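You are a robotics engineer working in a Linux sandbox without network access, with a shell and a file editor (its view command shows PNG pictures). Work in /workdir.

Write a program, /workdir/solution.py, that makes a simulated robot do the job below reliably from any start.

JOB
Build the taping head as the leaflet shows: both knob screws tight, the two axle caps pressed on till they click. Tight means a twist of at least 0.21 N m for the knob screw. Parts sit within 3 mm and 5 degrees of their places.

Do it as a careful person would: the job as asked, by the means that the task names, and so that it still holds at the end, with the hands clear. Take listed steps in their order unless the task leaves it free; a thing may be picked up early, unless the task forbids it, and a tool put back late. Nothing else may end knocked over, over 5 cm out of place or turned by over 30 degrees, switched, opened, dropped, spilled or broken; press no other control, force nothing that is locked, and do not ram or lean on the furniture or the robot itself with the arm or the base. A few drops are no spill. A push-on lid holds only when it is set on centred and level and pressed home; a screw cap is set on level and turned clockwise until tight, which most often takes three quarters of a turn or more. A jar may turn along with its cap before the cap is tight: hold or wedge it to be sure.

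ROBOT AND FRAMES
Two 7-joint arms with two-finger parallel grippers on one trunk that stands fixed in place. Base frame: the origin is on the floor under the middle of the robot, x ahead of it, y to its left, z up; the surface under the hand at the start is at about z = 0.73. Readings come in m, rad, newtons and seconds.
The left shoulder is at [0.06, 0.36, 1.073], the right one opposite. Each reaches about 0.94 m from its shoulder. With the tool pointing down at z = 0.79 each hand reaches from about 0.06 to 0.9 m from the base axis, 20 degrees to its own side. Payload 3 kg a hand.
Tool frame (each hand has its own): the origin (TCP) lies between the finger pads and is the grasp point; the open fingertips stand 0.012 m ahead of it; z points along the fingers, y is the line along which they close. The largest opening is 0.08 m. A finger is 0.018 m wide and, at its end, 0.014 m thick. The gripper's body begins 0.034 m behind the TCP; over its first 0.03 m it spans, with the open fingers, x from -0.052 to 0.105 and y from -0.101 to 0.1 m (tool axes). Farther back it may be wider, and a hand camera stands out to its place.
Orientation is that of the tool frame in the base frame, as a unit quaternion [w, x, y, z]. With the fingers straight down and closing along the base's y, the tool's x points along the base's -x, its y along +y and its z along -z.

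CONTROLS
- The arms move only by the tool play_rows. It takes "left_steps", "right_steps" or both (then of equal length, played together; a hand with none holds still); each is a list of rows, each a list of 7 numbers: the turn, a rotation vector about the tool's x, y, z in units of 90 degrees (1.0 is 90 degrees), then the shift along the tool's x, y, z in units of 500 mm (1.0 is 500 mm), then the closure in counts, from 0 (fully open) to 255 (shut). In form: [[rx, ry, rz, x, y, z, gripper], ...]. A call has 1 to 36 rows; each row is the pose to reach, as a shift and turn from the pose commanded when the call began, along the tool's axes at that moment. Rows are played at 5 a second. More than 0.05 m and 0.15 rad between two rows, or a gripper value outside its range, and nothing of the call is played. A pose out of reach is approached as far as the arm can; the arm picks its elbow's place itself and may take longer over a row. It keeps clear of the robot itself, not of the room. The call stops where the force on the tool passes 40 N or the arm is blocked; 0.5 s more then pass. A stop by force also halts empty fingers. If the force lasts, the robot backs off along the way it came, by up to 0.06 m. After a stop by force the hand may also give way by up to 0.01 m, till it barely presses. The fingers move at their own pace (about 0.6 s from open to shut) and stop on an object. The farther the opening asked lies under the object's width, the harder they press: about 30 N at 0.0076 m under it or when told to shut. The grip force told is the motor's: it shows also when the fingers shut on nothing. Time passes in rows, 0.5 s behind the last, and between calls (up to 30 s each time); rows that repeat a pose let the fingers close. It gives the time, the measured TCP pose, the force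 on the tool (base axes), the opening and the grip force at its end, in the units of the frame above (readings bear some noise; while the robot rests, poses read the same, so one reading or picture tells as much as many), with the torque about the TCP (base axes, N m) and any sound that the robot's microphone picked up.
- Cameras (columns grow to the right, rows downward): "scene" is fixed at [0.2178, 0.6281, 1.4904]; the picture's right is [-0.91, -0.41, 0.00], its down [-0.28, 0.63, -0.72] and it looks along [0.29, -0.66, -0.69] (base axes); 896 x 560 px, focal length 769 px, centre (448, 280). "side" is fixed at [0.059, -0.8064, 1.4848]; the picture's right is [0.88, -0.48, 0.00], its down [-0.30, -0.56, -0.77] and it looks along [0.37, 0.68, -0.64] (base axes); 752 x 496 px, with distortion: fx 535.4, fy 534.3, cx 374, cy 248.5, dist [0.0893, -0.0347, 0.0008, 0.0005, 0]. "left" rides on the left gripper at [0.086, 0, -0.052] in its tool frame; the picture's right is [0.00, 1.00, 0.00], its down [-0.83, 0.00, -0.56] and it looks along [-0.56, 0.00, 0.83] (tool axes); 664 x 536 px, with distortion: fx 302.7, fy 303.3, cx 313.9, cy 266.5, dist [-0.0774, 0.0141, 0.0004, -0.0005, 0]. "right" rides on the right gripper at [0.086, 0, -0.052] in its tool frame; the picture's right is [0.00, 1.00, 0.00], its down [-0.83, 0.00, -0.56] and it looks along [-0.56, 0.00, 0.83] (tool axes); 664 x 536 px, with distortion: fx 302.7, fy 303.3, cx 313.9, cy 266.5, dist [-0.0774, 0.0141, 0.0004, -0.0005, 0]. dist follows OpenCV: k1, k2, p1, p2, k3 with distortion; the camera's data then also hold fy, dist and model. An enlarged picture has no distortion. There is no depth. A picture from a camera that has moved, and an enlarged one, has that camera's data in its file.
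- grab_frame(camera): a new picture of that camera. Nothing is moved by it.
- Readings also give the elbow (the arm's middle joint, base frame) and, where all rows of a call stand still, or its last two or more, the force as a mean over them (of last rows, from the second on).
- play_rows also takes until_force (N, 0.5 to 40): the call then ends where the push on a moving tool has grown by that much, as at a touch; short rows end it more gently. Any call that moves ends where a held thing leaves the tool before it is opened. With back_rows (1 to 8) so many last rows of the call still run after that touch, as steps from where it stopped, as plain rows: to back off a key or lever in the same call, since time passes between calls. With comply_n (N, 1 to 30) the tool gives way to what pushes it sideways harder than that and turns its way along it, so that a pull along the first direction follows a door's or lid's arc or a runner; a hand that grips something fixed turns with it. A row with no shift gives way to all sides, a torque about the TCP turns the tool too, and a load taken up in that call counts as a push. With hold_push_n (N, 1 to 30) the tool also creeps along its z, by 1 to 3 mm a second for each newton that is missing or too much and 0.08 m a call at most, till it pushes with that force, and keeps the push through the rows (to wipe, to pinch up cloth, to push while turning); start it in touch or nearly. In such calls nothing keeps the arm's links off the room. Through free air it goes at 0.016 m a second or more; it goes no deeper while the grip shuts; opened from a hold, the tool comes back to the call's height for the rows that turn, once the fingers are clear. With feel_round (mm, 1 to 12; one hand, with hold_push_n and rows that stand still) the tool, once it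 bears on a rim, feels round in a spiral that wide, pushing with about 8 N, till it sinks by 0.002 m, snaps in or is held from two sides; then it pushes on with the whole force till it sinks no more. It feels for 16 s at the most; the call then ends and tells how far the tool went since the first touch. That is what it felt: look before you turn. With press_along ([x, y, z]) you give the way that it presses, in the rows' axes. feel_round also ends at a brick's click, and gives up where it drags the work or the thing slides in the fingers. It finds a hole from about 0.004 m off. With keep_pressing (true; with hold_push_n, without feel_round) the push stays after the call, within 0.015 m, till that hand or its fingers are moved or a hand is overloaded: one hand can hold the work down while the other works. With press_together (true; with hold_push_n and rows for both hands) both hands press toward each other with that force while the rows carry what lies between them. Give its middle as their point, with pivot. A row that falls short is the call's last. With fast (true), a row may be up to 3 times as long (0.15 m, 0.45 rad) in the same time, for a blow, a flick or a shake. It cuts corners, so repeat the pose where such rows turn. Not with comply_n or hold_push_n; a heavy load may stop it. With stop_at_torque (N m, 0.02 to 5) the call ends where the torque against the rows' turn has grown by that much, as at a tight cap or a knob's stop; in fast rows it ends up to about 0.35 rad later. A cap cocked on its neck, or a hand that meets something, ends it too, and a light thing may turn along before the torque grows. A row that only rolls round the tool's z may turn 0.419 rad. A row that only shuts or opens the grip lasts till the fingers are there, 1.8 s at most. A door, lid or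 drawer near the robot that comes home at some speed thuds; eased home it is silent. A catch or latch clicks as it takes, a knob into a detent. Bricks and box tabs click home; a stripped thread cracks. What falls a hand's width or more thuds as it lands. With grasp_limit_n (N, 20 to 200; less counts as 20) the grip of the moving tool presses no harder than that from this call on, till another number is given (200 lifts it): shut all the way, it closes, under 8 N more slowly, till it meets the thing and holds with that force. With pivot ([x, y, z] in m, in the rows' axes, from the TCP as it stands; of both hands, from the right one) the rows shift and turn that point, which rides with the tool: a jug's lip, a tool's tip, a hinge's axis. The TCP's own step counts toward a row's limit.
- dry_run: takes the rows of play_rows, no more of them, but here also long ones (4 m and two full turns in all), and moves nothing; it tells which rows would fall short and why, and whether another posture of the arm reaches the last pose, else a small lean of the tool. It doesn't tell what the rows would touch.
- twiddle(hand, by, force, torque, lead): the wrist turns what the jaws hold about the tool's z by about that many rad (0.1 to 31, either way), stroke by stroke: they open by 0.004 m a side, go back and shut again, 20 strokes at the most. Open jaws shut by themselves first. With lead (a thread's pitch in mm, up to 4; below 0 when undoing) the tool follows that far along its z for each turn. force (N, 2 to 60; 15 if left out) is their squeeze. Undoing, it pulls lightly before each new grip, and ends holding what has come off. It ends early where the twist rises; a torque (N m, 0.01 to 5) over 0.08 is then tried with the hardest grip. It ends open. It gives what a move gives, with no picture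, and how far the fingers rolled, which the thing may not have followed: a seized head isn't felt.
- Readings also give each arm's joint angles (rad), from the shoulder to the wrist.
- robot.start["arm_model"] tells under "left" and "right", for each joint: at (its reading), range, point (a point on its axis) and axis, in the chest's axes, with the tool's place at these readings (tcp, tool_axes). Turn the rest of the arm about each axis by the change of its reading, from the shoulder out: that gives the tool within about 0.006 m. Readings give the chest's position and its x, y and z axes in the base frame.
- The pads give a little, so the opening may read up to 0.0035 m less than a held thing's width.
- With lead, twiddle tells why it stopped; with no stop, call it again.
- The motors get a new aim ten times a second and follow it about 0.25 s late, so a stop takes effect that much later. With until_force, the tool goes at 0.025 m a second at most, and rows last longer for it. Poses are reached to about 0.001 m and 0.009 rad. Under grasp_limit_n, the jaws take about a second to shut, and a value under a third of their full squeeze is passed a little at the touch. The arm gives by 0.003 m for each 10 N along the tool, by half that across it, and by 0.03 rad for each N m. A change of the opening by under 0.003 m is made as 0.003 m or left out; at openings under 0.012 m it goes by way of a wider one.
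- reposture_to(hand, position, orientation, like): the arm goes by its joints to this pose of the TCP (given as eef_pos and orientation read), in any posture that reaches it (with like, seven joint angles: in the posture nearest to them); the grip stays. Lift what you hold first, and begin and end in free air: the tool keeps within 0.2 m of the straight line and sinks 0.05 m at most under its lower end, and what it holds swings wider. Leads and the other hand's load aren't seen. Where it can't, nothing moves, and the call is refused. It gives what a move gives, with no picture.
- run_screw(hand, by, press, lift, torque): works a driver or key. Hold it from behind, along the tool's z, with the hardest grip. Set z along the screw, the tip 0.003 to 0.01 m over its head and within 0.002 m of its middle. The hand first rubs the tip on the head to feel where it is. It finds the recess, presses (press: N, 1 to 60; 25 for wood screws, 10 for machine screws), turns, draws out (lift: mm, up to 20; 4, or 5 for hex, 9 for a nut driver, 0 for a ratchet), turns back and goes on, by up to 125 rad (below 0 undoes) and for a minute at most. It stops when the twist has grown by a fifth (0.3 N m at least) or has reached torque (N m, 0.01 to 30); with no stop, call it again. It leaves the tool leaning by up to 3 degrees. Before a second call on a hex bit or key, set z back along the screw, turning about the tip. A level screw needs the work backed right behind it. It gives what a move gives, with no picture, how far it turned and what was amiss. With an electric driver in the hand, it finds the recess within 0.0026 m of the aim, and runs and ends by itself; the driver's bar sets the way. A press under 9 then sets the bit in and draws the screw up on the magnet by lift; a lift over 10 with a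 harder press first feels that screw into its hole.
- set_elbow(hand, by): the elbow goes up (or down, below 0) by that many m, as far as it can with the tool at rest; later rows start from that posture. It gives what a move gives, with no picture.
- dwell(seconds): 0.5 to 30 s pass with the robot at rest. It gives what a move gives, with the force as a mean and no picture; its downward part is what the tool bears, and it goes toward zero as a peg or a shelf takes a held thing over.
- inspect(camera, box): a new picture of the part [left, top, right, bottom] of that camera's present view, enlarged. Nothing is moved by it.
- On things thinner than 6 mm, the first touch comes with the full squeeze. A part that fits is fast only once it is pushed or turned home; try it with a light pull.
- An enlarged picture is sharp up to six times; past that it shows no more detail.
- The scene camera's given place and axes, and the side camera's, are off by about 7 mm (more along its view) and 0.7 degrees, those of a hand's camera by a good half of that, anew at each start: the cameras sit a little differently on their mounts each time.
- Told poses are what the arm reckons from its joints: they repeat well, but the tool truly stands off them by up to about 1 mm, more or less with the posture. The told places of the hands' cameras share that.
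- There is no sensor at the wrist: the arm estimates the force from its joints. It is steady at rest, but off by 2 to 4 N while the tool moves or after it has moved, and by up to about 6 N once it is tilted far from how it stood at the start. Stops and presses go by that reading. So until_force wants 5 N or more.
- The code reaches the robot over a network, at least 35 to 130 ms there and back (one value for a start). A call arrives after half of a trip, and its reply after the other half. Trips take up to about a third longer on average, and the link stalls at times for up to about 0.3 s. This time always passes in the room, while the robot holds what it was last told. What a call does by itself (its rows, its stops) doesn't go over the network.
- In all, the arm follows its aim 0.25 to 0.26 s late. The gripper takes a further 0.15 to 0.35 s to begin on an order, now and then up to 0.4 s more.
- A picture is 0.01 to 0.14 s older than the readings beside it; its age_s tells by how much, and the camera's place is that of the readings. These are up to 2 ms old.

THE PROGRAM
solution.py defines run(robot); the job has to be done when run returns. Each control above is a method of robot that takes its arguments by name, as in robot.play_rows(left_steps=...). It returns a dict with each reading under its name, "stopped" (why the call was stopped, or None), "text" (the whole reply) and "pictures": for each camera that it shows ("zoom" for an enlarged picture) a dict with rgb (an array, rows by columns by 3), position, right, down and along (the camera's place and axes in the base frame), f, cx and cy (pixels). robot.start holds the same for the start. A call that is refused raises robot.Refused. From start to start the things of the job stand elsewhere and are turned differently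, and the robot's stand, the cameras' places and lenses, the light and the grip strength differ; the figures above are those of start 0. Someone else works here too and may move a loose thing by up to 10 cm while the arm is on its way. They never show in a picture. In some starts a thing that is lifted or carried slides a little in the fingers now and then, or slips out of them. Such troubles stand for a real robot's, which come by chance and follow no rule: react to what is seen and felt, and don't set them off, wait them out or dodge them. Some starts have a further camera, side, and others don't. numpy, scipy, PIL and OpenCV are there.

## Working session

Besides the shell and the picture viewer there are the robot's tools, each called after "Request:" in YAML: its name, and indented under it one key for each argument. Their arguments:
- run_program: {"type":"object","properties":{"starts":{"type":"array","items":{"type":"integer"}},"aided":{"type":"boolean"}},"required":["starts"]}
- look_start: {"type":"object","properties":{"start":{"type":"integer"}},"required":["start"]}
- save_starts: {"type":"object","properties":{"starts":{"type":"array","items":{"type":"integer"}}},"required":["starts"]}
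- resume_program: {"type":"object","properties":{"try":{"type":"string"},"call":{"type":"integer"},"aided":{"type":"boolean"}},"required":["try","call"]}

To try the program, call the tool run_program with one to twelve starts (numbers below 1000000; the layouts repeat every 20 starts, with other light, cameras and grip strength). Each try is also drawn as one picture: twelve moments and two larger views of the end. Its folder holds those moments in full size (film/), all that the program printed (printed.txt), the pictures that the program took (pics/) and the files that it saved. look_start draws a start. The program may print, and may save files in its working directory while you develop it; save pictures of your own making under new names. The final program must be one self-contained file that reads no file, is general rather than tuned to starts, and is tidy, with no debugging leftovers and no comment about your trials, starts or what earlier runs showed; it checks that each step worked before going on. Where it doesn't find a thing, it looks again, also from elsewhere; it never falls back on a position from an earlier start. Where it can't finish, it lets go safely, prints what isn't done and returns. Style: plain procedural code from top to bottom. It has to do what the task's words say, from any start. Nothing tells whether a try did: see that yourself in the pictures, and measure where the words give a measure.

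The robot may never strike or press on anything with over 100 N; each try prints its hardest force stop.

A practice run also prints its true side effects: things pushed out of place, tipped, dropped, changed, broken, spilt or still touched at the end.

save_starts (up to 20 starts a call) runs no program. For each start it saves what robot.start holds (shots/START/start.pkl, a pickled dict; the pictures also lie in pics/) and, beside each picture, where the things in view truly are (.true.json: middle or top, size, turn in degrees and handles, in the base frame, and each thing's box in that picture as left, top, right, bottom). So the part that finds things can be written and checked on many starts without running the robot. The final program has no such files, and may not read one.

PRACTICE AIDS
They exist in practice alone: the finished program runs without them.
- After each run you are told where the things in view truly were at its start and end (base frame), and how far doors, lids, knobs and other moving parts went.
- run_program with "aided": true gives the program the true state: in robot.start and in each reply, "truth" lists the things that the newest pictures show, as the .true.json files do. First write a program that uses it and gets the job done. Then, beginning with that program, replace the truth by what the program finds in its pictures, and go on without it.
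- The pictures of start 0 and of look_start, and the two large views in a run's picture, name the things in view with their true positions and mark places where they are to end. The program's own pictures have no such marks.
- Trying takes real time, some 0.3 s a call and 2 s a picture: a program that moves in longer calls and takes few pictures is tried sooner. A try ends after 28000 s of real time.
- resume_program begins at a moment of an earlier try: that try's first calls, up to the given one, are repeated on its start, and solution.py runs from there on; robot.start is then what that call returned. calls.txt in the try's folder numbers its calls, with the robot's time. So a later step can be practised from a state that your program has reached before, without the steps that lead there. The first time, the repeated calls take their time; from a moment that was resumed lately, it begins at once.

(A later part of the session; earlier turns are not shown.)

Request:
run_program:
  starts: [262,3,270,271,272,273,274,275,276,278]

```text
start 262: the program ran to its end; ended at 1315 s after 710 calls; force stops 0; side effects: none; picture: runs/055_start262/film.png
truly, at the start (base frame, m): head frame middle [0.401, -0.082, 0.778], turned -87.0 degrees; spacer sleeve middle [0.511, -0.221, 0.764], turned -172.0 degrees; spacer sleeve middle [0.56, 0.13, 0.764], turned -13.0 degrees; guide roller middle [0.41, 0.148, 0.763], turned -124.0 degrees; guide roller middle [0.539, -0.021, 0.763], turned -128.0 degrees; guide roller middle [0.254, 0.141, 0.763], turned -73.0 degrees; wiper roller middle [0.265, 0.228, 0.763], turned -46.0 degrees; press roller middle [0.466, 0.238, 0.758], turned 113.0 degrees; flanged bush middle [0.482, 0.104, 0.739],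 turned 131.0 degrees; flanged bush middle [0.288, 0.091, 0.739], turned -80.0 degrees; tape chute middle [0.267, -0.051, 0.763], turned -104.0 degrees; cover plate middle [0.311, -0.401, 0.746], turned -97.0 degrees; knob screw middle [0.539, -0.16, 0.74], turned 59.0 degrees; knob screw middle [0.438, -0.267, 0.74], turned -169.0 degrees; axle cap middle [0.522, -0.31, 0.738], turned -166.0 degrees; axle cap middle [0.411, -0.552, 0.738], turned -36.0 degrees
truly, at the end (base frame, m): head frame middle [0.399, -0.082, 0.778], turned -86.0 degrees; spacer sleeve middle [0.453, -0.177, 0.777], turned 163.0 degrees; spacer sleeve middle [0.345, 0.013, 0.777], turned -57.0 degrees; guide roller middle [0.436, 0.009, 0.776], turned -143.0 degrees; guide roller middle [0.443, -0.067, 0.776], turned -88.0 degrees; guide roller middle [0.39, -0.027, 0.776], turned 172.0 degrees; wiper roller middle [0.367, -0.176, 0.776], turned -112.0 degrees; press roller middle [0.412, -0.126, 0.777], turned 106.0 degrees; flanged bush middle [0.412, -0.125, 0.752], turned -173.0 degrees; flanged bush middle [0.412, -0.125, 0.801], turned -96.0 degrees; tape chute middle [0.355, -0.082, 0.776], turned -86.0 degrees; cover plate middle [0.4, -0.082, 0.826], turned -86.0 degrees; knob screw middle [0.345, 0.013, 0.821], turned 149.0 degrees; knob screw middle [0.454, -0.176, 0.821], turned -71.0 degrees; axle cap middle [0.367, -0.176, 0.825], turned -143.0 degrees; axle cap middle [0.412, -0.125, 0.825], turned 30.0 degrees

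start 3: the program ran to its end; ended at 1119 s after 643 calls; force stops 0; side effects: none; picture: runs/055_start3/film.png
truly, at the start (base frame, m): head frame middle [0.65, -0.05, 0.778], turned -90.0 degrees; spacer sleeve middle [0.782, 0.264, 0.764], turned -68.0 degrees; spacer sleeve middle [0.728, 0.175, 0.764], turned 151.0 degrees; guide roller middle [0.639, 0.257, 0.763], turned 127.0 degrees; guide roller middle [0.534, 0.052, 0.763], turned -9.0 degrees; guide roller middle [0.581, 0.185, 0.763], turned -4.0 degrees; wiper roller middle [0.576, 0.109, 0.763], turned -162.0 degrees; press roller middle [0.553, 0.272, 0.758], turned -41.0 degrees; flanged bush middle [0.711, 0.392, 0.739], turned 153.0 degrees; flanged bush middle [0.63, 0.207, 0.739], turned -94.0 degrees; tape chute middle [0.68, 0.105, 0.763], turned 10.0 degrees; cover plate middle [0.601, -0.327, 0.746], turned -90.0 degrees; knob screw middle [0.537, -0.046, 0.74], turned 179.0 degrees; knob screw middle [0.745, -0.118, 0.74], turned -90.0 degrees; axle cap middle [0.829, -0.217, 0.738], turned -50.0 degrees; axle cap middle [0.502, -0.315, 0.738], turned -44.0 degrees
truly, at the end (base frame, m): head frame middle [0.65, -0.05, 0.778], turned -90.0 degrees; spacer sleeve middle [0.698, -0.148, 0.777], turned -80.0 degrees; spacer sleeve middle [0.602, 0.048, 0.777], turned 140.0 degrees; guide roller middle [0.694, -0.038, 0.776], turned 120.0 degrees; guide roller middle [0.644, 0.006, 0.776], turned -90.0 degrees; guide roller middle [0.692, 0.038, 0.776], turned -27.0 degrees; wiper roller middle [0.612, -0.142, 0.776], turned -178.0 degrees; press roller middle [0.659, -0.095, 0.777], turned -159.0 degrees; flanged bush middle [0.66, -0.094, 0.752],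 turned 139.0 degrees; flanged bush middle [0.66, -0.094, 0.801], turned 175.0 degrees; tape chute middle [0.605, -0.048, 0.776], turned -90.0 degrees; cover plate middle [0.65, -0.05, 0.826], turned -90.0 degrees; knob screw middle [0.698, -0.148, 0.821], turned -14.0 degrees; knob screw middle [0.602, 0.048, 0.821], turned 18.0 degrees; axle cap middle [0.612, -0.142, 0.825], turned 26.0 degrees; axle cap middle [0.66, -0.094, 0.825], turned -21.0 degrees

start 270: the program ran to its end; ended at 1245 s after 668 calls; force stops 1, the hardest at 40 N; side effects: none; picture: runs/055_start270/film.png
truly, at the start (base frame, m): head frame middle [0.423, -0.146, 0.778], turned -85.0 degrees; spacer sleeve middle [0.378, 0.161, 0.764], turned 172.0 degrees; spacer sleeve middle [0.514, 0.077, 0.764], turned 46.0 degrees; guide roller middle [0.44, 0.031, 0.763], turned 13.0 degrees; guide roller middle [0.577, -0.003, 0.763], turned 96.0 degrees; guide roller middle [0.316, 0.173, 0.763], turned 40.0 degrees; wiper roller middle [0.372, 0.027, 0.763], turned -32.0 degrees; press roller middle [0.47, 0.158, 0.758], turned 115.0 degrees; flanged bush middle [0.279, -0.158, 0.739], turned -159.0 degrees; flanged bush middle [0.312, 0.014, 0.739], turned -56.0 degrees; tape chute middle [0.496, 0.239, 0.763], turned -143.0 degrees; cover plate middle [0.347, -0.42, 0.746], turned -90.0 degrees; knob screw middle [0.551, -0.212, 0.74], turned -158.0 degrees; knob screw middle [0.488, -0.336, 0.74], turned 124.0 degrees; axle cap middle [0.615, -0.441, 0.738], turned -12.0 degrees; axle cap middle [0.603, -0.38, 0.738], turned -36.0 degrees
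truly, at the end (base frame, m): head frame middle [0.422, -0.146, 0.778], turned -85.0 degrees; spacer sleeve middle [0.479, -0.239, 0.777], turned 150.0 degrees; spacer sleeve middle [0.365, -0.053, 0.777], turned 32.0 degrees; guide roller middle [0.465, -0.13, 0.776], turned 51.0 degrees; guide roller middle [0.456, -0.055, 0.776], turned 49.0 degrees; guide roller middle [0.411, -0.091, 0.776], turned -85.0 degrees; wiper roller middle [0.393, -0.241, 0.776], turned -55.0 degrees; press roller middle [0.436, -0.189, 0.777], turned 97.0 degrees; flanged bush middle [0.436, -0.189, 0.752], turned -145.0 degrees; flanged bush middle [0.436, -0.189, 0.801], turned 7.0 degrees; tape chute middle [0.377, -0.148, 0.776], turned -85.0 degrees; cover plate middle [0.422, -0.146, 0.826], turned -85.0 degrees; knob screw middle [0.479, -0.24, 0.821], turned -62.0 degrees; knob screw middle [0.366, -0.053, 0.821], turned -178.0 degrees; axle cap middle [0.436, -0.189, 0.825], turned 24.0 degrees; axle cap middle [0.392, -0.241, 0.825], turned -47.0 degrees

start 271: the program ran to its end; ended at 1171 s after 667 calls; force stops 0; side effects: none; picture: runs/055_start271/film.png
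truly, at the start (base frame, m): head frame middle [0.503, -0.069, 0.778], turned 90.0 degrees; spacer sleeve middle [0.639, 0.373, 0.764], turned -95.0 degrees; spacer sleeve middle [0.674, 0.198, 0.764], turned 110.0 degrees; guide roller middle [0.596, 0.14, 0.763], turned 13.0 degrees; guide roller middle [0.423, 0.263, 0.763], turned -63.0 degrees; guide roller middle [0.697, 0.252, 0.763], turned 146.0 degrees; wiper roller middle [0.654, -0.026, 0.763], turned -62.0 degrees; press roller middle [0.407, 0.318, 0.758], turned 179.0 degrees; flanged bush middle [0.383, -0.019, 0.739], turned 6.0 degrees; flanged bush middle [0.474, 0.093, 0.739], turned -76.0 degrees; tape chute middle [0.378, 0.047, 0.763], turned -40.0 degrees; cover plate middle [0.411, -0.368, 0.746], turned -95.0 degrees; knob screw middle [0.641, -0.146, 0.74], turned -13.0 degrees; knob screw middle [0.414, -0.126, 0.74], turned 5.0 degrees; axle cap middle [0.659, -0.303, 0.738], turned 40.0 degrees; axle cap middle [0.673, -0.439, 0.738], turned -34.0 degrees
truly, at the end (base frame, m): head frame middle [0.502, -0.069, 0.778], turned 90.0 degrees; spacer sleeve middle [0.551, -0.167, 0.777], turned -151.0 degrees; spacer sleeve middle [0.454, 0.029, 0.777], turned 88.0 degrees; guide roller middle [0.46, -0.157, 0.776], turned -19.0 degrees; guide roller middle [0.508, -0.126, 0.776], turned 0.0 degrees; guide roller middle [0.458, -0.081, 0.776], turned 129.0 degrees; wiper roller middle [0.54, 0.023, 0.776], turned -127.0 degrees; press roller middle [0.492, -0.026, 0.777], turned 135.0 degrees; flanged bush middle [0.492, -0.026, 0.752], turned 46.0 degrees; flanged bush middle [0.492, -0.026, 0.801], turned -45.0 degrees; tape chute middle [0.546, -0.071, 0.776], turned 90.0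 degrees; cover plate middle [0.502, -0.069, 0.826], turned 90.0 degrees; knob screw middle [0.454, 0.029, 0.821], turned 108.0 degrees; knob screw middle [0.55, -0.167, 0.821], turned 145.0 degrees; axle cap middle [0.54, 0.023, 0.825], turned 114.0 degrees; axle cap middle [0.492, -0.025, 0.825], turned 15.0 degrees

start 272: the program ran to its end; ended at 1275 s after 696 calls; force stops 0; side effects: none; picture: runs/055_start272/film.png
truly, at the start (base frame, m): head frame middle [0.528, -0.037, 0.778], turned -89.0 degrees; spacer sleeve middle [0.393, 0.146, 0.764], turned 116.0 degrees; spacer sleeve middle [0.502, 0.215, 0.764], turned 82.0 degrees; guide roller middle [0.394, -0.003, 0.763], turned 79.0 degrees; guide roller middle [0.673, -0.055, 0.763], turned -41.0 degrees; guide roller middle [0.459, 0.377, 0.763], turned 107.0 degrees; wiper roller middle [0.426, 0.047, 0.763], turned -89.0 degrees; press roller middle [0.619, 0.251, 0.758], turned 103.0 degrees; flanged bush middle [0.783, 0.254, 0.739], turned -178.0 degrees; flanged bush middle [0.432, 0.214, 0.739], turned -90.0 degrees; tape chute middle [0.553, 0.169, 0.763], turned 2.0 degrees; cover plate middle [0.509, -0.305, 0.746], turned -90.0 degrees; knob screw middle [0.664, -0.171, 0.74], turned -69.0 degrees; knob screw middle [0.654, -0.406, 0.74], turned 39.0 degrees; axle cap middle [0.391, -0.206, 0.738], turned 57.0 degrees; axle cap middle [0.407, -0.16, 0.738], turned 34.0 degrees
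truly, at the end (base frame, m): head frame middle [0.527, -0.038, 0.778], turned -89.0 degrees; spacer sleeve middle [0.477, 0.059, 0.777], turned 102.0 degrees; spacer sleeve middle [0.578, -0.134, 0.777], turned 54.0 degrees; guide roller middle [0.567, 0.051, 0.776], turned 148.0 degrees; guide roller middle [0.52, 0.018, 0.776], turned 4.0 degrees; guide roller middle [0.571, -0.025, 0.776], turned -18.0 degrees; wiper roller middle [0.491, -0.131, 0.776], turned -27.0 degrees; press roller middle [0.538, -0.081, 0.777], turned 81.0 degrees; flanged bush middle [0.538, -0.081, 0.752], turned 137.0 degrees; flanged bush middle [0.538, -0.081, 0.801], turned -12.0 degrees; tape chute middle [0.482, -0.036, 0.776], turned -89.0 degrees; cover plate middle [0.527, -0.038, 0.826], turned -89.0 degrees; knob screw middle [0.477, 0.059, 0.821], turned -147.0 degrees; knob screw middle [0.578, -0.134, 0.821], turned 94.0 degrees; axle cap middle [0.538, -0.081, 0.825], turned 57.0 degrees; axle cap middle [0.491, -0.13, 0.825], turned 41.0 degrees

start 273: the program ran to its end; ended at 1226 s after 675 calls; force stops 0; side effects: none; picture: runs/055_start273/film.png
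truly, at the start (base frame, m): head frame middle [0.571, 0.061, 0.778], turned -76.0 degrees; spacer sleeve middle [0.367, 0.326, 0.764], turned -62.0 degrees; spacer sleeve middle [0.608, 0.432, 0.764], turned 16.0 degrees; guide roller middle [0.348, 0.003, 0.763], turned -87.0 degrees; guide roller middle [0.405, 0.394, 0.763], turned -152.0 degrees; guide roller middle [0.449, 0.22, 0.763], turned -150.0 degrees; wiper roller middle [0.527, 0.262, 0.763], turned 136.0 degrees; press roller middle [0.429, 0.132, 0.758], turned 148.0 degrees; flanged bush middle [0.36, 0.064, 0.739], turned 159.0 degrees; flanged bush middle [0.376, 0.236, 0.739], turned -113.0 degrees; tape chute middle [0.442, 0.325, 0.763], turned 125.0 degrees; cover plate middle [0.411, -0.251, 0.746], turned 97.0 degrees; knob screw middle [0.609, -0.279, 0.74], turned -142.0 degrees; knob screw middle [0.524, -0.13, 0.74], turned 75.0 degrees; axle cap middle [0.605, -0.199, 0.738], turned -158.0 degrees; axle cap middle [0.599, -0.148, 0.738], turned -91.0 degrees
truly, at the end (base frame, m): head frame middle [0.57, 0.061, 0.778], turned -76.0 degrees; spacer sleeve middle [0.641, -0.023, 0.777], turned -158.0 degrees; spacer sleeve middle [0.501, 0.144, 0.777], turned -14.0 degrees; guide roller middle [0.59, 0.156, 0.776], turned -107.0 degrees; guide roller middle [0.551, 0.113, 0.776], turned 168.0 degrees; guide roller middle [0.61, 0.083, 0.776], turned -164.0 degrees; wiper roller middle [0.556, -0.038, 0.776], turned 108.0 degrees; press roller middle [0.591, 0.021, 0.777], turned -120.0 degrees; flanged bush middle [0.591, 0.021, 0.752], turned -167.0 degrees; flanged bush middle [0.591, 0.021, 0.801], turned -80.0 degrees; tape chute middle [0.527, 0.052, 0.776], turned -76.0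 degrees; cover plate middle [0.57, 0.061, 0.826], turned -76.0 degrees; knob screw middle [0.64, -0.023, 0.821], turned -47.0 degrees; knob screw middle [0.5, 0.144, 0.821], turned -32.0 degrees; axle cap middle [0.591, 0.02, 0.825], turned -130.0 degrees; axle cap middle [0.555, -0.038, 0.825], turned -79.0 degrees

start 274: the program ran to its end; ended at 1219 s after 686 calls; force stops 0; side effects: none; picture: runs/055_start274/film.png
truly, at the start (base frame, m): head frame middle [0.549, -0.153, 0.778], turned -91.0 degrees; spacer sleeve middle [0.406, 0.277, 0.764], turned -140.0 degrees; spacer sleeve middle [0.513, 0.231, 0.764], turned 170.0 degrees; guide roller middle [0.451, 0.114, 0.763], turned 47.0 degrees; guide roller middle [0.386, -0.075, 0.763], turned -30.0 degrees; guide roller middle [0.584, 0.0, 0.763], turned -22.0 degrees; wiper roller middle [0.397, 0.174, 0.763], turned 29.0 degrees; press roller middle [0.585, 0.231, 0.758], turned -102.0 degrees; flanged bush middle [0.438, -0.125, 0.739], turned 61.0 degrees; flanged bush middle [0.492, 0.173, 0.739], turned -86.0 degrees; tape chute middle [0.589, 0.064, 0.763], turned 32.0 degrees; cover plate middle [0.461, -0.437, 0.746], turned 94.0 degrees; knob screw middle [0.398, -0.216, 0.74], turned 86.0 degrees; knob screw middle [0.652, -0.574, 0.74], turned -43.0 degrees; axle cap middle [0.435, -0.274, 0.738], turned 22.0 degrees; axle cap middle [0.643, -0.186, 0.738], turned -52.0 degrees
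truly, at the end (base frame, m): head frame middle [0.548, -0.153, 0.778], turned -90.0 degrees; spacer sleeve middle [0.596, -0.251, 0.777], turned -180.0 degrees; spacer sleeve middle [0.5, -0.055, 0.777], turned 140.0 degrees; guide roller middle [0.59, -0.065, 0.776], turned 35.0 degrees; guide roller middle [0.591, -0.141, 0.776], turned -20.0 degrees; guide roller middle [0.542, -0.098, 0.776], turned 12.0 degrees; wiper roller middle [0.51, -0.245, 0.776], turned -18.0 degrees; press roller middle [0.557, -0.198, 0.777], turned 145.0 degrees; flanged bush middle [0.557, -0.197, 0.752], turned 2.0 degrees; flanged bush middle [0.558, -0.198, 0.801], turned -23.0 degrees; tape chute middle [0.503, -0.151, 0.776], turned -90.0 degrees; cover plate middle [0.548, -0.153, 0.826], turned -90.0 degrees; knob screw middle [0.5, -0.055, 0.821], turned 125.0 degrees; knob screw middle [0.596, -0.251, 0.821], turned -51.0 degrees; axle cap middle [0.558, -0.197, 0.825], turned 20.0 degrees; axle cap middle [0.51, -0.245, 0.825], turned 8.0 degrees

start 275: the program ran to its end; ended at 230 s after 149 calls; force stops 0; side effects: none; picture: runs/055_start275/film.png
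truly, at the start (base frame, m): head frame middle [0.391, 0.03, 0.778], turned -178.0 degrees; spacer sleeve middle [0.295, 0.175, 0.764], turned 88.0 degrees; spacer sleeve middle [0.499, 0.219, 0.764], turned 91.0 degrees; guide roller middle [0.259, -0.131, 0.763], turned -91.0 degrees; guide roller middle [0.248, 0.268, 0.763], turned -49.0 degrees; guide roller middle [0.402, 0.195, 0.763], turned 103.0 degrees; wiper roller middle [0.53, 0.317, 0.763], turned 53.0 degrees; press roller middle [0.361, 0.421, 0.758], turned 136.0 degrees; flanged bush middle [0.429, -0.111, 0.739], turned 132.0 degrees; flanged bush middle [0.353, 0.147, 0.739], turned -69.0 degrees; tape chute middle [0.655, 0.266, 0.763], turned 81.0 degrees; cover plate middle [0.317, -0.286, 0.746], turned -93.0 degrees; knob screw middle [0.575, -0.31, 0.74], turned 64.0 degrees; knob screw middle [0.554, -0.268, 0.74], turned -17.0 degrees; axle cap middle [0.452, -0.16, 0.738], turned -174.0 degrees; axle cap middle [0.306, -0.134, 0.738], turned 113.0 degrees
truly, at the end (base frame, m): head frame middle [0.391, 0.03, 0.778], turned -178.0 degrees; spacer sleeve middle [0.295, 0.175, 0.764], turned 88.0 degrees; spacer sleeve middle [0.499, 0.219, 0.764], turned 91.0 degrees; guide roller middle [0.259, -0.131, 0.763], turned -91.0 degrees; guide roller middle [0.248, 0.268, 0.763], turned -49.0 degrees; guide roller middle [0.402, 0.195, 0.763], turned 103.0 degrees; wiper roller middle [0.53, 0.317, 0.763], turned 53.0 degrees; press roller middle [0.361, 0.421, 0.758], turned 136.0 degrees; flanged bush middle [0.429, -0.111, 0.739], turned 132.0 degrees; flanged bush middle [0.353, 0.147, 0.739], turned -69.0 degrees; tape chute middle [0.655, 0.266, 0.763], turned 81.0 degrees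; cover plate middle [0.317, -0.286, 0.746], turned -93.0 degrees; knob screw middle [0.575, -0.31, 0.74], turned 64.0 degrees; knob screw middle [0.554, -0.268, 0.74], turned -17.0 degrees; axle cap middle [0.452, -0.16, 0.738], turned -174.0 degrees; axle cap middle [0.306, -0.134, 0.738], turned 113.0 degrees
Stopped: the guide roller was not found.
Not fitted: lower flanged bush, press roller, upper flanged bush, guide roller, guide roller, guide roller, wiper roller, tape chute, spacer sleeve, spacer sleeve, cover plate, knob screw, knob screw, axle cap, axle cap

start 276: the program ran to its end; ended at 1279 s after 735 calls; force stops 0; side effects: none; picture: runs/055_start276/film.png
truly, at the start (base frame, m): head frame middle [0.545, -0.09, 0.778], turned -79.0 degrees; spacer sleeve middle [0.336, -0.141, 0.764], turned 8.0 degrees; spacer sleeve middle [0.569, 0.163, 0.764], turned 103.0 degrees; guide roller middle [0.35, -0.027, 0.763], turned -100.0 degrees; guide roller middle [0.408, 0.058, 0.763], turned 149.0 degrees; guide roller middle [0.422, 0.196, 0.763], turned 118.0 degrees; wiper roller middle [0.565, 0.263, 0.763], turned -52.0 degrees; press roller middle [0.489, 0.185, 0.758], turned 179.0 degrees; flanged bush middle [0.411, -0.009, 0.739], turned 144.0 degrees; flanged bush middle [0.461, 0.12, 0.739], turned -106.0 degrees; tape chute middle [0.483, 0.33, 0.763], turned -111.0 degrees; cover plate middle [0.42, -0.467, 0.746], turned 89.0 degrees; knob screw middle [0.402, -0.104, 0.74], turned -124.0 degrees; knob screw middle [0.682, -0.385, 0.74], turned -22.0 degrees; axle cap middle [0.361, -0.278, 0.738], turned 96.0 degrees; axle cap middle [0.411, -0.179, 0.738], turned -33.0 degrees
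truly, at the end (base frame, m): head frame middle [0.545, -0.09, 0.778], turned -79.0 degrees; spacer sleeve middle [0.479, -0.004, 0.777], turned 28.0 degrees; spacer sleeve middle [0.611, -0.177, 0.777], turned 15.0 degrees; guide roller middle [0.569, 0.004, 0.776], turned -77.0 degrees; guide roller middle [0.586, -0.07, 0.776], turned -120.0 degrees; guide roller middle [0.528, -0.037, 0.776], turned -165.0 degrees; wiper roller middle [0.526, -0.188, 0.776], turned -101.0 degrees; press roller middle [0.563, -0.131, 0.777], turned 158.0 degrees; flanged bush middle [0.563, -0.131, 0.752], turned 41.0 degrees; flanged bush middle [0.563, -0.131, 0.801], turned -106.0 degrees; tape chute middle [0.501, -0.097, 0.776], turned -79.0 degrees; cover plate middle [0.545, -0.091, 0.826], turned -79.0 degrees; knob screw middle [0.479, -0.004, 0.821], turned -33.0 degrees; knob screw middle [0.611, -0.177, 0.821], turned 112.0 degrees; axle cap middle [0.526, -0.188, 0.825], turned 117.0 degrees; axle cap middle [0.563, -0.131, 0.825], turned 4.0 degrees

start 278: the program ran to its end; ended at 1174 s after 651 calls; force stops 0; side effects: none; picture: runs/055_start278/film.png
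truly, at the start (base frame, m): head frame middle [0.521, 0.011, 0.778], turned 179.0 degrees; spacer sleeve middle [0.655, 0.215, 0.764], turned -77.0 degrees; spacer sleeve middle [0.497, 0.221, 0.764], turned 78.0 degrees; guide roller middle [0.518, 0.394, 0.763], turned -115.0 degrees; guide roller middle [0.488, 0.142, 0.763], turned 0.0 degrees; guide roller middle [0.341, 0.187, 0.763], turned 168.0 degrees; wiper roller middle [0.618, 0.354, 0.763], turned -123.0 degrees; press roller middle [0.44, 0.506, 0.758], turned -63.0 degrees; flanged bush middle [0.403, 0.238, 0.739], turned -68.0 degrees; flanged bush middle [0.498, 0.313, 0.739], turned -89.0 degrees; tape chute middle [0.554, 0.304, 0.763], turned 116.0 degrees; cover plate middle [0.404, -0.249, 0.746], turned -89.0 degrees; knob screw middle [0.675, -0.196, 0.74], turned 38.0 degrees; knob screw middle [0.512, -0.129, 0.74], turned 158.0 degrees; axle cap middle [0.344, -0.084, 0.738], turned 22.0 degrees; axle cap middle [0.722, -0.136, 0.738], turned -95.0 degrees
truly, at the end (base frame, m): head frame middle [0.52, 0.01, 0.778], turned 180.0 degrees; spacer sleeve middle [0.422, -0.037, 0.777], turned -156.0 degrees; spacer sleeve middle [0.618, 0.057, 0.777], turned 73.0 degrees; guide roller middle [0.608, -0.033, 0.776], turned -152.0 degrees; guide roller middle [0.532, -0.034, 0.776], turned -18.0 degrees; guide roller middle [0.577, 0.015, 0.776], turned 169.0 degrees; wiper roller middle [0.429, 0.048, 0.776], turned -153.0 degrees; press roller middle [0.476, 0.0, 0.777], turned -127.0 degrees; flanged bush middle [0.476, 0.0, 0.752], turned -138.0 degrees; flanged bush middle [0.476, 0.0, 0.801], turned -56.0 degrees; tape chute middle [0.523, 0.054, 0.776], turned 180.0 degrees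; cover plate middle [0.52, 0.009, 0.826], turned 180.0 degrees; knob screw middle [0.422, -0.037, 0.821], turned 145.0 degrees; knob screw middle [0.619, 0.057, 0.821], turned -28.0 degrees; axle cap middle [0.476, 0.0, 0.825], turned 17.0 degrees; axle cap middle [0.429, 0.049, 0.825], turned -124.0 degrees
```

```bash
cd /workdir/runs; grep -h GAINS 055*/log.txt | sed 's/np.float64//g' | cut -c1-120; grep -E 'find guide|guide share|MULTI|confirmed' 055_start275/log.txt | cut -c1-260; N=14 python ../dev/sum.py 055_start262 055_start27[012346] | cut -c1-170
```

```text
[0 0s] GAINS {} {'left': (182.66666666666666), 'right': (254.66666666666666)}
[0 0s] GAINS {'right': (1.7895878524945772)} {'left': (162.66666666666666), 'right': (153.66666666666666)}
[0 0s] GAINS {'left': (1.5267857142857144)} {'left': (186.66666666666666), 'right': (168.33333333333334)}
[0 0s] GAINS {'left': (1.4273789649415694)} {'left': (199.66666666666666), 'right': (173.33333333333334)}
[0 0s] GAINS {'left': (1.5602189781021898)} {'left': (182.66666666666666), 'right': (167.33333333333334)}
[0 0s] GAINS {'right': (1.5193370165745856)} {'left': (170.66666666666666), 'right': (181.0)}
[0 0s] GAINS {'right': (1.6467065868263473)} {'left': (172.33333333333334), 'right': (167.0)}
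[0 0s] GAINS {'left': (1.4491525423728815)} {'left': (196.66666666666666), 'right': (168.0)}
[0 0s] GAINS {} {'left': (174.66666666666666), 'right': (254.66666666666666)}
[0 0s] GAINS {} {'left': (192.33333333333334), 'right': (244.33333333333334)}
[61 79s]  < confirmed = (block@[ 0.465 -0.29   0.745]) cpu0.0
[61 79s]  < confirmed = (plate@[ 0.317 -0.286  0.745]) cpu0.0
[61 79s]  < confirmed = (press@[0.36  0.421 0.759]) cpu0.0
[61 79s]  < confirmed = (wiper@[0.529 0.316 0.763]) cpu0.0
[61 79s]  < confirmed = (chute@[0.654 0.265 0.763]) cpu0.0
[61 79s]  < confirmed = (sleeve@[0.498 0.218 0.764], sleeve@[0.294 0.174 0.764]) cpu0.0
[61 79s]  find guide ['[0.247 0.268 0.763] 0.86/1.32 t0', '[0.402 0.194 0.763] 0.59/1.01 t0', '[ 0.258 -0.132  0.763] 0.47/0.75 t0', '[0.936 0.367 0.763] 0.48/0.73 t0', '[0.938 0.435 0.763] 0.46/0.71 t0']
[65 95s]   fit measure_thing guide share 0.94 n141 d[-0.3  0.2  0.3] r[ 0.  0. -2.]
[70 105s]   fit measure_thing guide share 0.64 n140 d[1.2 0.7 0.2] r[-0.   0.   2.1]
[70 105s]     MULTI 0.64 d[1.2 0.7 0.2]
[73 109s]   fit measure_thing guide share 0.48 n140 d[1.  0.8 0.1] r[-0.   0.   1.4]
[73 109s]     MULTI 0.48 d[1.  0.8 0.1]
[78 119s]   fit measure_thing guide share 0.20 n138 d[-2.2  3.   0. ] r[-0.  -0.  -0.2]
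[78 119s]     MULTI 0.21 d[-1.7  2.9  0. ]
[81 124s]   fit measure_thing guide share 0.19 n138 d[ 0.9 -1.1  0.1] r[-0.  -0.  -0.1]
[81 124s]     MULTI 0.19 d[ 0.8 -1.1  0.1]
[84 128s]   fit measure_thing guide share 0.20 n138 d[-1.   1.9  0. ] r[0.  0.  0.7]
[84 128s]     MULTI 0.20 d[-0.9  1.9 -0. ]
[87 133s]   fit measure_thing guide share 0.23 n138 d[-0.6 -1.2  0.1] r[-0.  0.  1.]
[87 133s]     MULTI 0.22 d[-0.5 -1.2  0.1]
[87 133s]  < confirmed = (guide@[0.247 0.268 0.763], guide@[0.401 0.194 0.763]) cpu1.4
[87 133s]  < confirmed = (upper bush@[0.353 0.146 0.739]) cpu0.0
[87 133s]  < confirmed = (lower bush@[ 0.429 -0.112  0.739]) cpu0.0
[87 133s]  < confirmed = (screw@[ 0.575 -0.31   0.74 ], screw@[ 0.554 -0.269  0.74 ]) cpu0.0
[87 133s]  < confirmed = (cap@[ 0.452 -0.16   0.738], cap@[ 0.306 -0.135  0.738]) cpu0.0
[113 168s]  find guide ['[ 0.258 -0.132  0.763] 0.55/0.83 t0']
[116 178s]   fit measure_thing guide share 0.41 n140 d[1.1 0.3 0.1] r[-0.  -0.   0.6]
[116 178s]     MULTI 0.41 d[1.1 0.3 0.1]
[119 182s]   fit measure_thing guide share 0.61 n140 d[0.9 0.6 0.1] r[-0.  0.  1.]
[119 182s]     MULTI 0.61 d[0.9 0.6 0.1]
[119 182s]  < confirmed = () cpu0.5
[147 216s]  find guide []
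[147 216s]  < confirmed = () cpu0.0
##### 055_start262 [710 1315s] end | 
   | [75 123s] > take right screw@[ 0.539 -0.16 0.74 ] [-0.0055 -0. 0.0295]y-193t65.5
  3 guide | [193 283s] play_rows {} | stopped in row 8 (left hand): the held thing left the tool; the commanded pose is now the measured one | F [-1.0, 1.6, -1.1] M [-0.1
  3 guide | [196 288s] > look_for (guide@[0.41 0.148 0.847])
  3 guide | [205 303s] find guide ['[0.413 0.148 0.763] 0.87/1.38 t0', '[0.413 0.148 0.764] 0.88/1.19 t0']
  3 guide | [208 311s] < take = False cpu3.0
  8 sleeve | [356 506s] play_rows {} | stopped in row 5 (left hand): the held thing left the tool; the commanded pose is now the measured one | F [0.7, 1.0, -1.6] M [-0.1
  8 sleeve | [359 510s] > look_for (sleeve@[0.56 0.13 0.813])
  8 sleeve | [368 524s] find sleeve ['[0.561 0.132 0.764] 0.73/1.26 t0', '[0.561 0.132 0.765] 0.75/1.08 t1', '[0.41 0.004 0.82 ] 0.44/0.76 t90', '[0.418 0.016 0.836] 0.42
  8 sleeve | [371 532s] < take = False cpu3.5
  10 plate | [428 609s] dry right right hand would fall short: row 3, 4, 5 (row 3: joint 2, 4 at its end (1 is at the shoulder); short by 0.01 m and 0.035 rad; another po
  10 plate | [429 609s] dry right right hand would fall short: row 4, 5 (row 4: joint 2, 4 at its end (1 is at the shoulder); short by 0.127 m and 0.0 rad; another postur
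  10 plate | [430 609s] dry right right hand would fall short: row 4, 5 (row 4: joint 2, 4 at its end (1 is at the shoulder); short by 0.159 m and 0.0 rad; another postur
  10 plate | [444 626s] fit measure_thing plate share 0.60 n289 d[ 0.1 0.1 -0. ] r[-0. -0. -0.]
  10 plate | [444 626s] MULTI 0.61 d[-0. -0.2 0. ]
  ... 30
##### 055_start270 [668 1245s] end | 
  1 press | [125 179s] fit measure_thing press share 0.27 n196 d[-0.3 0.2 -0.1] r[0. 0. 0.9]
  1 press | [125 179s] MULTI 0.36 d[ 0.8 -7.4 -0. ]
  1 press | [127 182s] > look_for (press@[0.47 0.159 0.759])
  1 press | [138 203s] find press ['[0.518 0.146 0.759] 0.86/1.58 t0', '[0.518 0.146 0.759] 0.87/1.38 t0', '[ 0.483 -0.205 0.833] 0.47/0.99 t90', '[ 0.493 -0.27 0.77 ] 0.
  1 press | [141 214s] < take = False cpu6.8
  10 plate | [391 534s] fit measure_thing head share 0.68 n1383 d[1.4 0.4 0.3] r[-0.2 -0.1 0.1]
  10 plate | [391 534s] MULTI 0.68 d[1.5 0.2 0.2]
  10 plate | [393 538s] fit measure_thing head share 0.68 n1408 d[ 0.1 -0.1 0. ] r[-0. -0. 0.]
  10 plate | [393 538s] MULTI 0.69 d[ 0.1 -0.2 0. ]
  10 plate | [398 544s] MULTI 0.79 d[0.2 0.1 0.3]
  10 plate | [400 547s] fit measure_thing plate share 0.49 n288 d[-0.3 -0.1 -0.4] r[-0. 0. 0.]
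  10 plate | [400 547s] MULTI 0.54 d[-0.2 -0.1 -0.2]
  10 plate | [402 551s] > look_for (plate@[ 0.347 -0.419 0.745])
  10 plate | [412 568s] find plate ['[ 0.347 -0.418 0.745] 0.42/1.05 t0', '[ 0.347 -0.418 0.748] 0.50/0.93 t1', '[ 0.107 -0.193 0.777] 0.32/0.88 t32', '[ 0.107 -0.206 0.7
  ... 38
##### 055_start271 [667 1171s] end | 
  2 upper bush | [154 202s] play_rows {'until_force': 10} | stopped in row 9 (left hand): force | F [1.0, -1.1, 1.2] M [0.34, -0.2, 0.4] gap 0.0291 z 0.8334
  2 upper bush | [155 203s] play_rows {'until_force': 12} | stopped in row 3 (left hand): force | F [-1.1, -0.7, 1.5] M [0.32, -0.31, 0.4] gap 0.0291 z 0.8334
  2 upper bush | [156 207s] play_rows hold_push | the left tool went since the first touch: [-0.0003, 0.0002, -0.0147] hold_push | F [-2.6, -4.4, 0.2] M [0.61, -0.54, 0.1
  3 guide | [167 216s] MULTI 0.83 d[-0.1 0.3 0.1]
  4 guide | [194 250s] fit measure_thing guide share 0.62 n140 d[-0.2 0. 0.2] r[ 0. -0. -0.6]
  4 guide | [194 250s] MULTI 0.62 d[-0.2 0. 0.2]
  4 guide | [194 250s] > look_for (guide@[0.424 0.263 0.763])
  4 guide | [203 265s] find guide ['[0.424 0.263 0.763] 0.79/1.18 t0', '[0.424 0.263 0.764] 0.79/0.98 t0', '[0.482 0.017 0.858] 0.55/0.85 t0', '[0.471 0.013 0.858] 0.44/0
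  4 guide | [206 272s] fit measure_thing guide share 0.54 n141 d[-0.1 -0.1 0.1] r[ 0. -0. 0.7]
  4 guide | [206 272s] MULTI 0.54 d[-0.1 -0.1 0.1]
  4 guide | [209 276s] MULTI 0.74 d[ 0.1 -0.5 0.1]
  4 guide | [209 276s] < take = False cpu3.1
  5 guide | [243 317s] MULTI 0.77 d[-0.4 0.6 0.2]
  5 guide | [245 319s] MULTI 0.74 d[0. 0.1 0. ]
##### 055_start272 [696 1275s] end | 
   | [67 99s] fit measure_thing guide share 0.68 n140 d[ 0.4 -0.1 0.3] r[ 0. -0. 1.3]
  2 upper bush | [147 199s] play_rows {'until_force': 10} | stopped in row 5 (left hand): force | F [0.0, 1.4, -0.7] M [-0.09, 0.07, -0.03] gap 0.0285 z 0.8475
  3 guide | [159 213s] fit measure_thing guide share 0.66 n140 d[-0.3 -0. 0.2] r[ 0. -0. -1.2]
  3 guide | [159 213s] MULTI 0.66 d[-0.3 -0. 0.2]
  3 guide | [159 213s] > look_for (guide@[0.459 0.378 0.763])
  3 guide | [168 228s] find guide ['[0.46 0.378 0.763] 0.73/1.15 t0', '[0.46 0.378 0.764] 0.76/0.98 t0', '[0.238 0.314 0.763] 0.46/0.75 t0', '[0.541 0.153 0.763] 0.45/0.7
  3 guide | [171 234s] MULTI 0.81 d[-0.6 -0.4 0.5]
  3 guide | [171 234s] < take = False cpu2.2
  3 guide | [178 241s] MULTI 0.76 d[-0.3 0.4 0.5]
  3 guide | [184 250s] play_rows {} | stopped in row 6 (left hand): the held thing left the tool; the commanded pose is now the measured one | F [-0.9, 2.5, 0.0] M [-0.13
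  3 guide | [187 254s] > look_for (guide@[ 0.395 -0.003 0.823])
  3 guide | [197 271s] find guide ['[0.394 0.002 0.763] 0.73/1.20 t0', '[0.394 0.002 0.764] 0.77/1.03 t0', '[0.619 0.062 0.822] 0.37/0.84 t90', '[0.61 0.057 0.837] 0.34/0
  3 guide | [200 281s] MULTI 0.77 d[-0.2 0.2 0.4]
  3 guide | [200 281s] < take = False cpu6.0
  ... 31
##### 055_start273 [675 1226s] end | 
   | [67 102s] fit measure_thing guide share 0.56 n140 d[ 0.4 -0.1 0.2] r[ 0. 0. -1.6]
   | [70 107s] fit measure_thing guide share 0.65 n141 d[0.6 0.3 0.2] r[-0. 0. 2.4]
   | [73 112s] fit measure_thing guide share 0.31 n91 d[-0.2 0.8 -0. ] r[-0. 0. 1.9]
   | [76 116s] fit measure_thing guide share 0.31 n143 d[ 0.8 0.2 -0. ] r[-0. -0. 0.6]
   | [79 121s] fit measure_thing guide share 0.21 n91 d[ 2.3 -0.3 0. ] r[0. 0. 1.]
   | [82 126s] fit measure_thing guide share 0.25 n142 d[-0.3 -0.1 -0. ] r[ 0. -0. 0.6]
   | [85 130s] fit measure_thing guide share 0.21 n92 d[2.9 0.7 0. ] r[0. 0. 1.5]
   | [88 135s] fit measure_thing guide share 0.30 n125 d[-0.8 -0.2 0.1] r[-0. 0. 0.3]
   | [119 188s] fit measure_thing guide share 0.59 n140 d[0.2 0.3 0.2] r[ 0. 0. -1.1]
   | [122 193s] fit measure_thing guide share 0.47 n140 d[0.6 0.5 0.1] r[-0. 0. -1.2]
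   | [125 198s] fit measure_thing guide share 0.65 n141 d[0.2 0.2 0. ] r[-0. -0. 1.8]
   | [128 202s] fit measure_thing guide share 0.52 n141 d[0.2 0.3 0.1] r[-0.1 -0. 0.5]
   | [131 207s] fit measure_thing guide share 0.27 n108 d[-1.5 1.7 -0.1] r[ 0. -0. -1.4]
   | [134 212s] fit measure_thing guide share 0.27 n142 d[-1.4 -1.5 -0.1] r[-0. 0. -3.4]
##### 055_start274 [686 1219s] end | 
   | [69 99s] > take left screw@[ 0.399 -0.217 0.74 ] [-0.0055 0. 0.0295]y-0t65.5
   | [76 116s] fit measure_thing screw share 0.92 n170 d[-0.1 -0. 0.1] r[ 2.3 -0.6 0.8]
  2 upper bush | [168 235s] play_rows {'until_force': 10} | stopped in row 10 (left hand): force | F [0.5, 0.8, -2.8] M [-0.24, 0.0, 0.02] gap 0.0286 z 0.8328
  5 guide | [240 321s] play_rows {} | stopped in row 4 (left hand): the held thing left the tool; the commanded pose is now the measured one | F [-2.0, -0.7, -3.2] M [0.0
  5 guide | [243 325s] > look_for (guide@[ 0.584 -0.001 0.806])
  5 guide | [252 341s] find guide ['[ 0.583 -0.001 0.763] 0.81/1.30 t0', '[ 0.583 -0.001 0.763] 0.82/1.11 t0', '[ 0.549 -0.223 0.76 ] 0.60/0.79 t12', '[ 0.478 -0.262 0.83
  5 guide | [255 351s] < take = False cpu5.5
  9 sleeve | [378 520s] MULTI 0.81 d[-0. -0.1 -0.2]
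  9 sleeve | [390 535s] fit measure_thing head share 0.69 n1220 d[0.4 0. 0.4] r[-0. -0. 0.]
  9 sleeve | [390 535s] MULTI 0.69 d[ 0.4 -0. 0.4]
  10 plate | [409 564s] MULTI 0.82 d[-0.2 -0.7 -0.5]
  10 plate | [418 580s] travel FAILED right [ 0.5469 -0.1529 0.8815]y90t0.0 at [ 0.5311 -0.2129 0.8816]y48t0.3
  11 screw | [441 609s] fit measure_thing screw share 0.94 n170 d[ 0. -0.3 0.2] r[ 1.4 2.1 -0.2]
  11 screw | [474 656s] play_rows {} | heard: thud / stopped in row 8 (right hand): the held thing left the tool; the commanded pose is now the measured one | F [0.6, -0.
##### 055_start276 [735 1279s] end | 
   | [65 97s] fit measure_thing guide share 0.68 n140 d[0.1 1. 0.4] r[ 0. 0. -2.6]
  3 guide | [156 211s] MULTI 0.78 d[0.6 0.6 0.4]
  3 guide | [158 213s] MULTI 0.82 d[-0.2 0.1 0.2]
  4 guide | [184 244s] fit measure_thing guide share 0.64 n140 d[0.4 0.5 0.3] r[ 0. 0. -1.6]
  4 guide | [184 244s] MULTI 0.64 d[0.4 0.5 0.3]
  4 guide | [184 244s] > look_for (guide@[0.408 0.057 0.763])
  4 guide | [193 259s] find guide ['[0.408 0.058 0.763] 0.70/1.08 t0', '[ 0.475 -0.142 0.842] 0.58/0.98 t0', '[0.408 0.058 0.765] 0.74/0.92 t0', '[ 0.608 -0.017 0.858] 0.
  4 guide | [196 268s] fit measure_thing guide share 0.62 n140 d[ 0.1 -0.2 0.3] r[ 0. 0. -1.3]
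  4 guide | [196 268s] MULTI 0.64 d[ 0.1 -0.2 0.3]
  4 guide | [199 272s] MULTI 0.74 d[0.1 0. 0.3]
  4 guide | [199 272s] find guide ['[ 0.475 -0.142 0.842] 0.58/0.98 t0', '[ 0.608 -0.017 0.858] 0.43/0.84 t0', '[0.423 0.195 0.763] 0.47/0.82 t0', '[ 0.63 -0.03 0.842] 0.
  4 guide | [204 286s] fit measure_thing guide share 0.30 n141 d[-1.4 2.5 -0. ] r[-0. 0. -0.7]
  4 guide | [204 286s] MULTI 0.35 d[ 4.7 1.9 -0. ]
  4 guide | [207 290s] fit measure_thing guide share 0.16 n141 d[ 5.2 -4.9 -0. ] r[ 0. -0. 2.]
  ... 62
```

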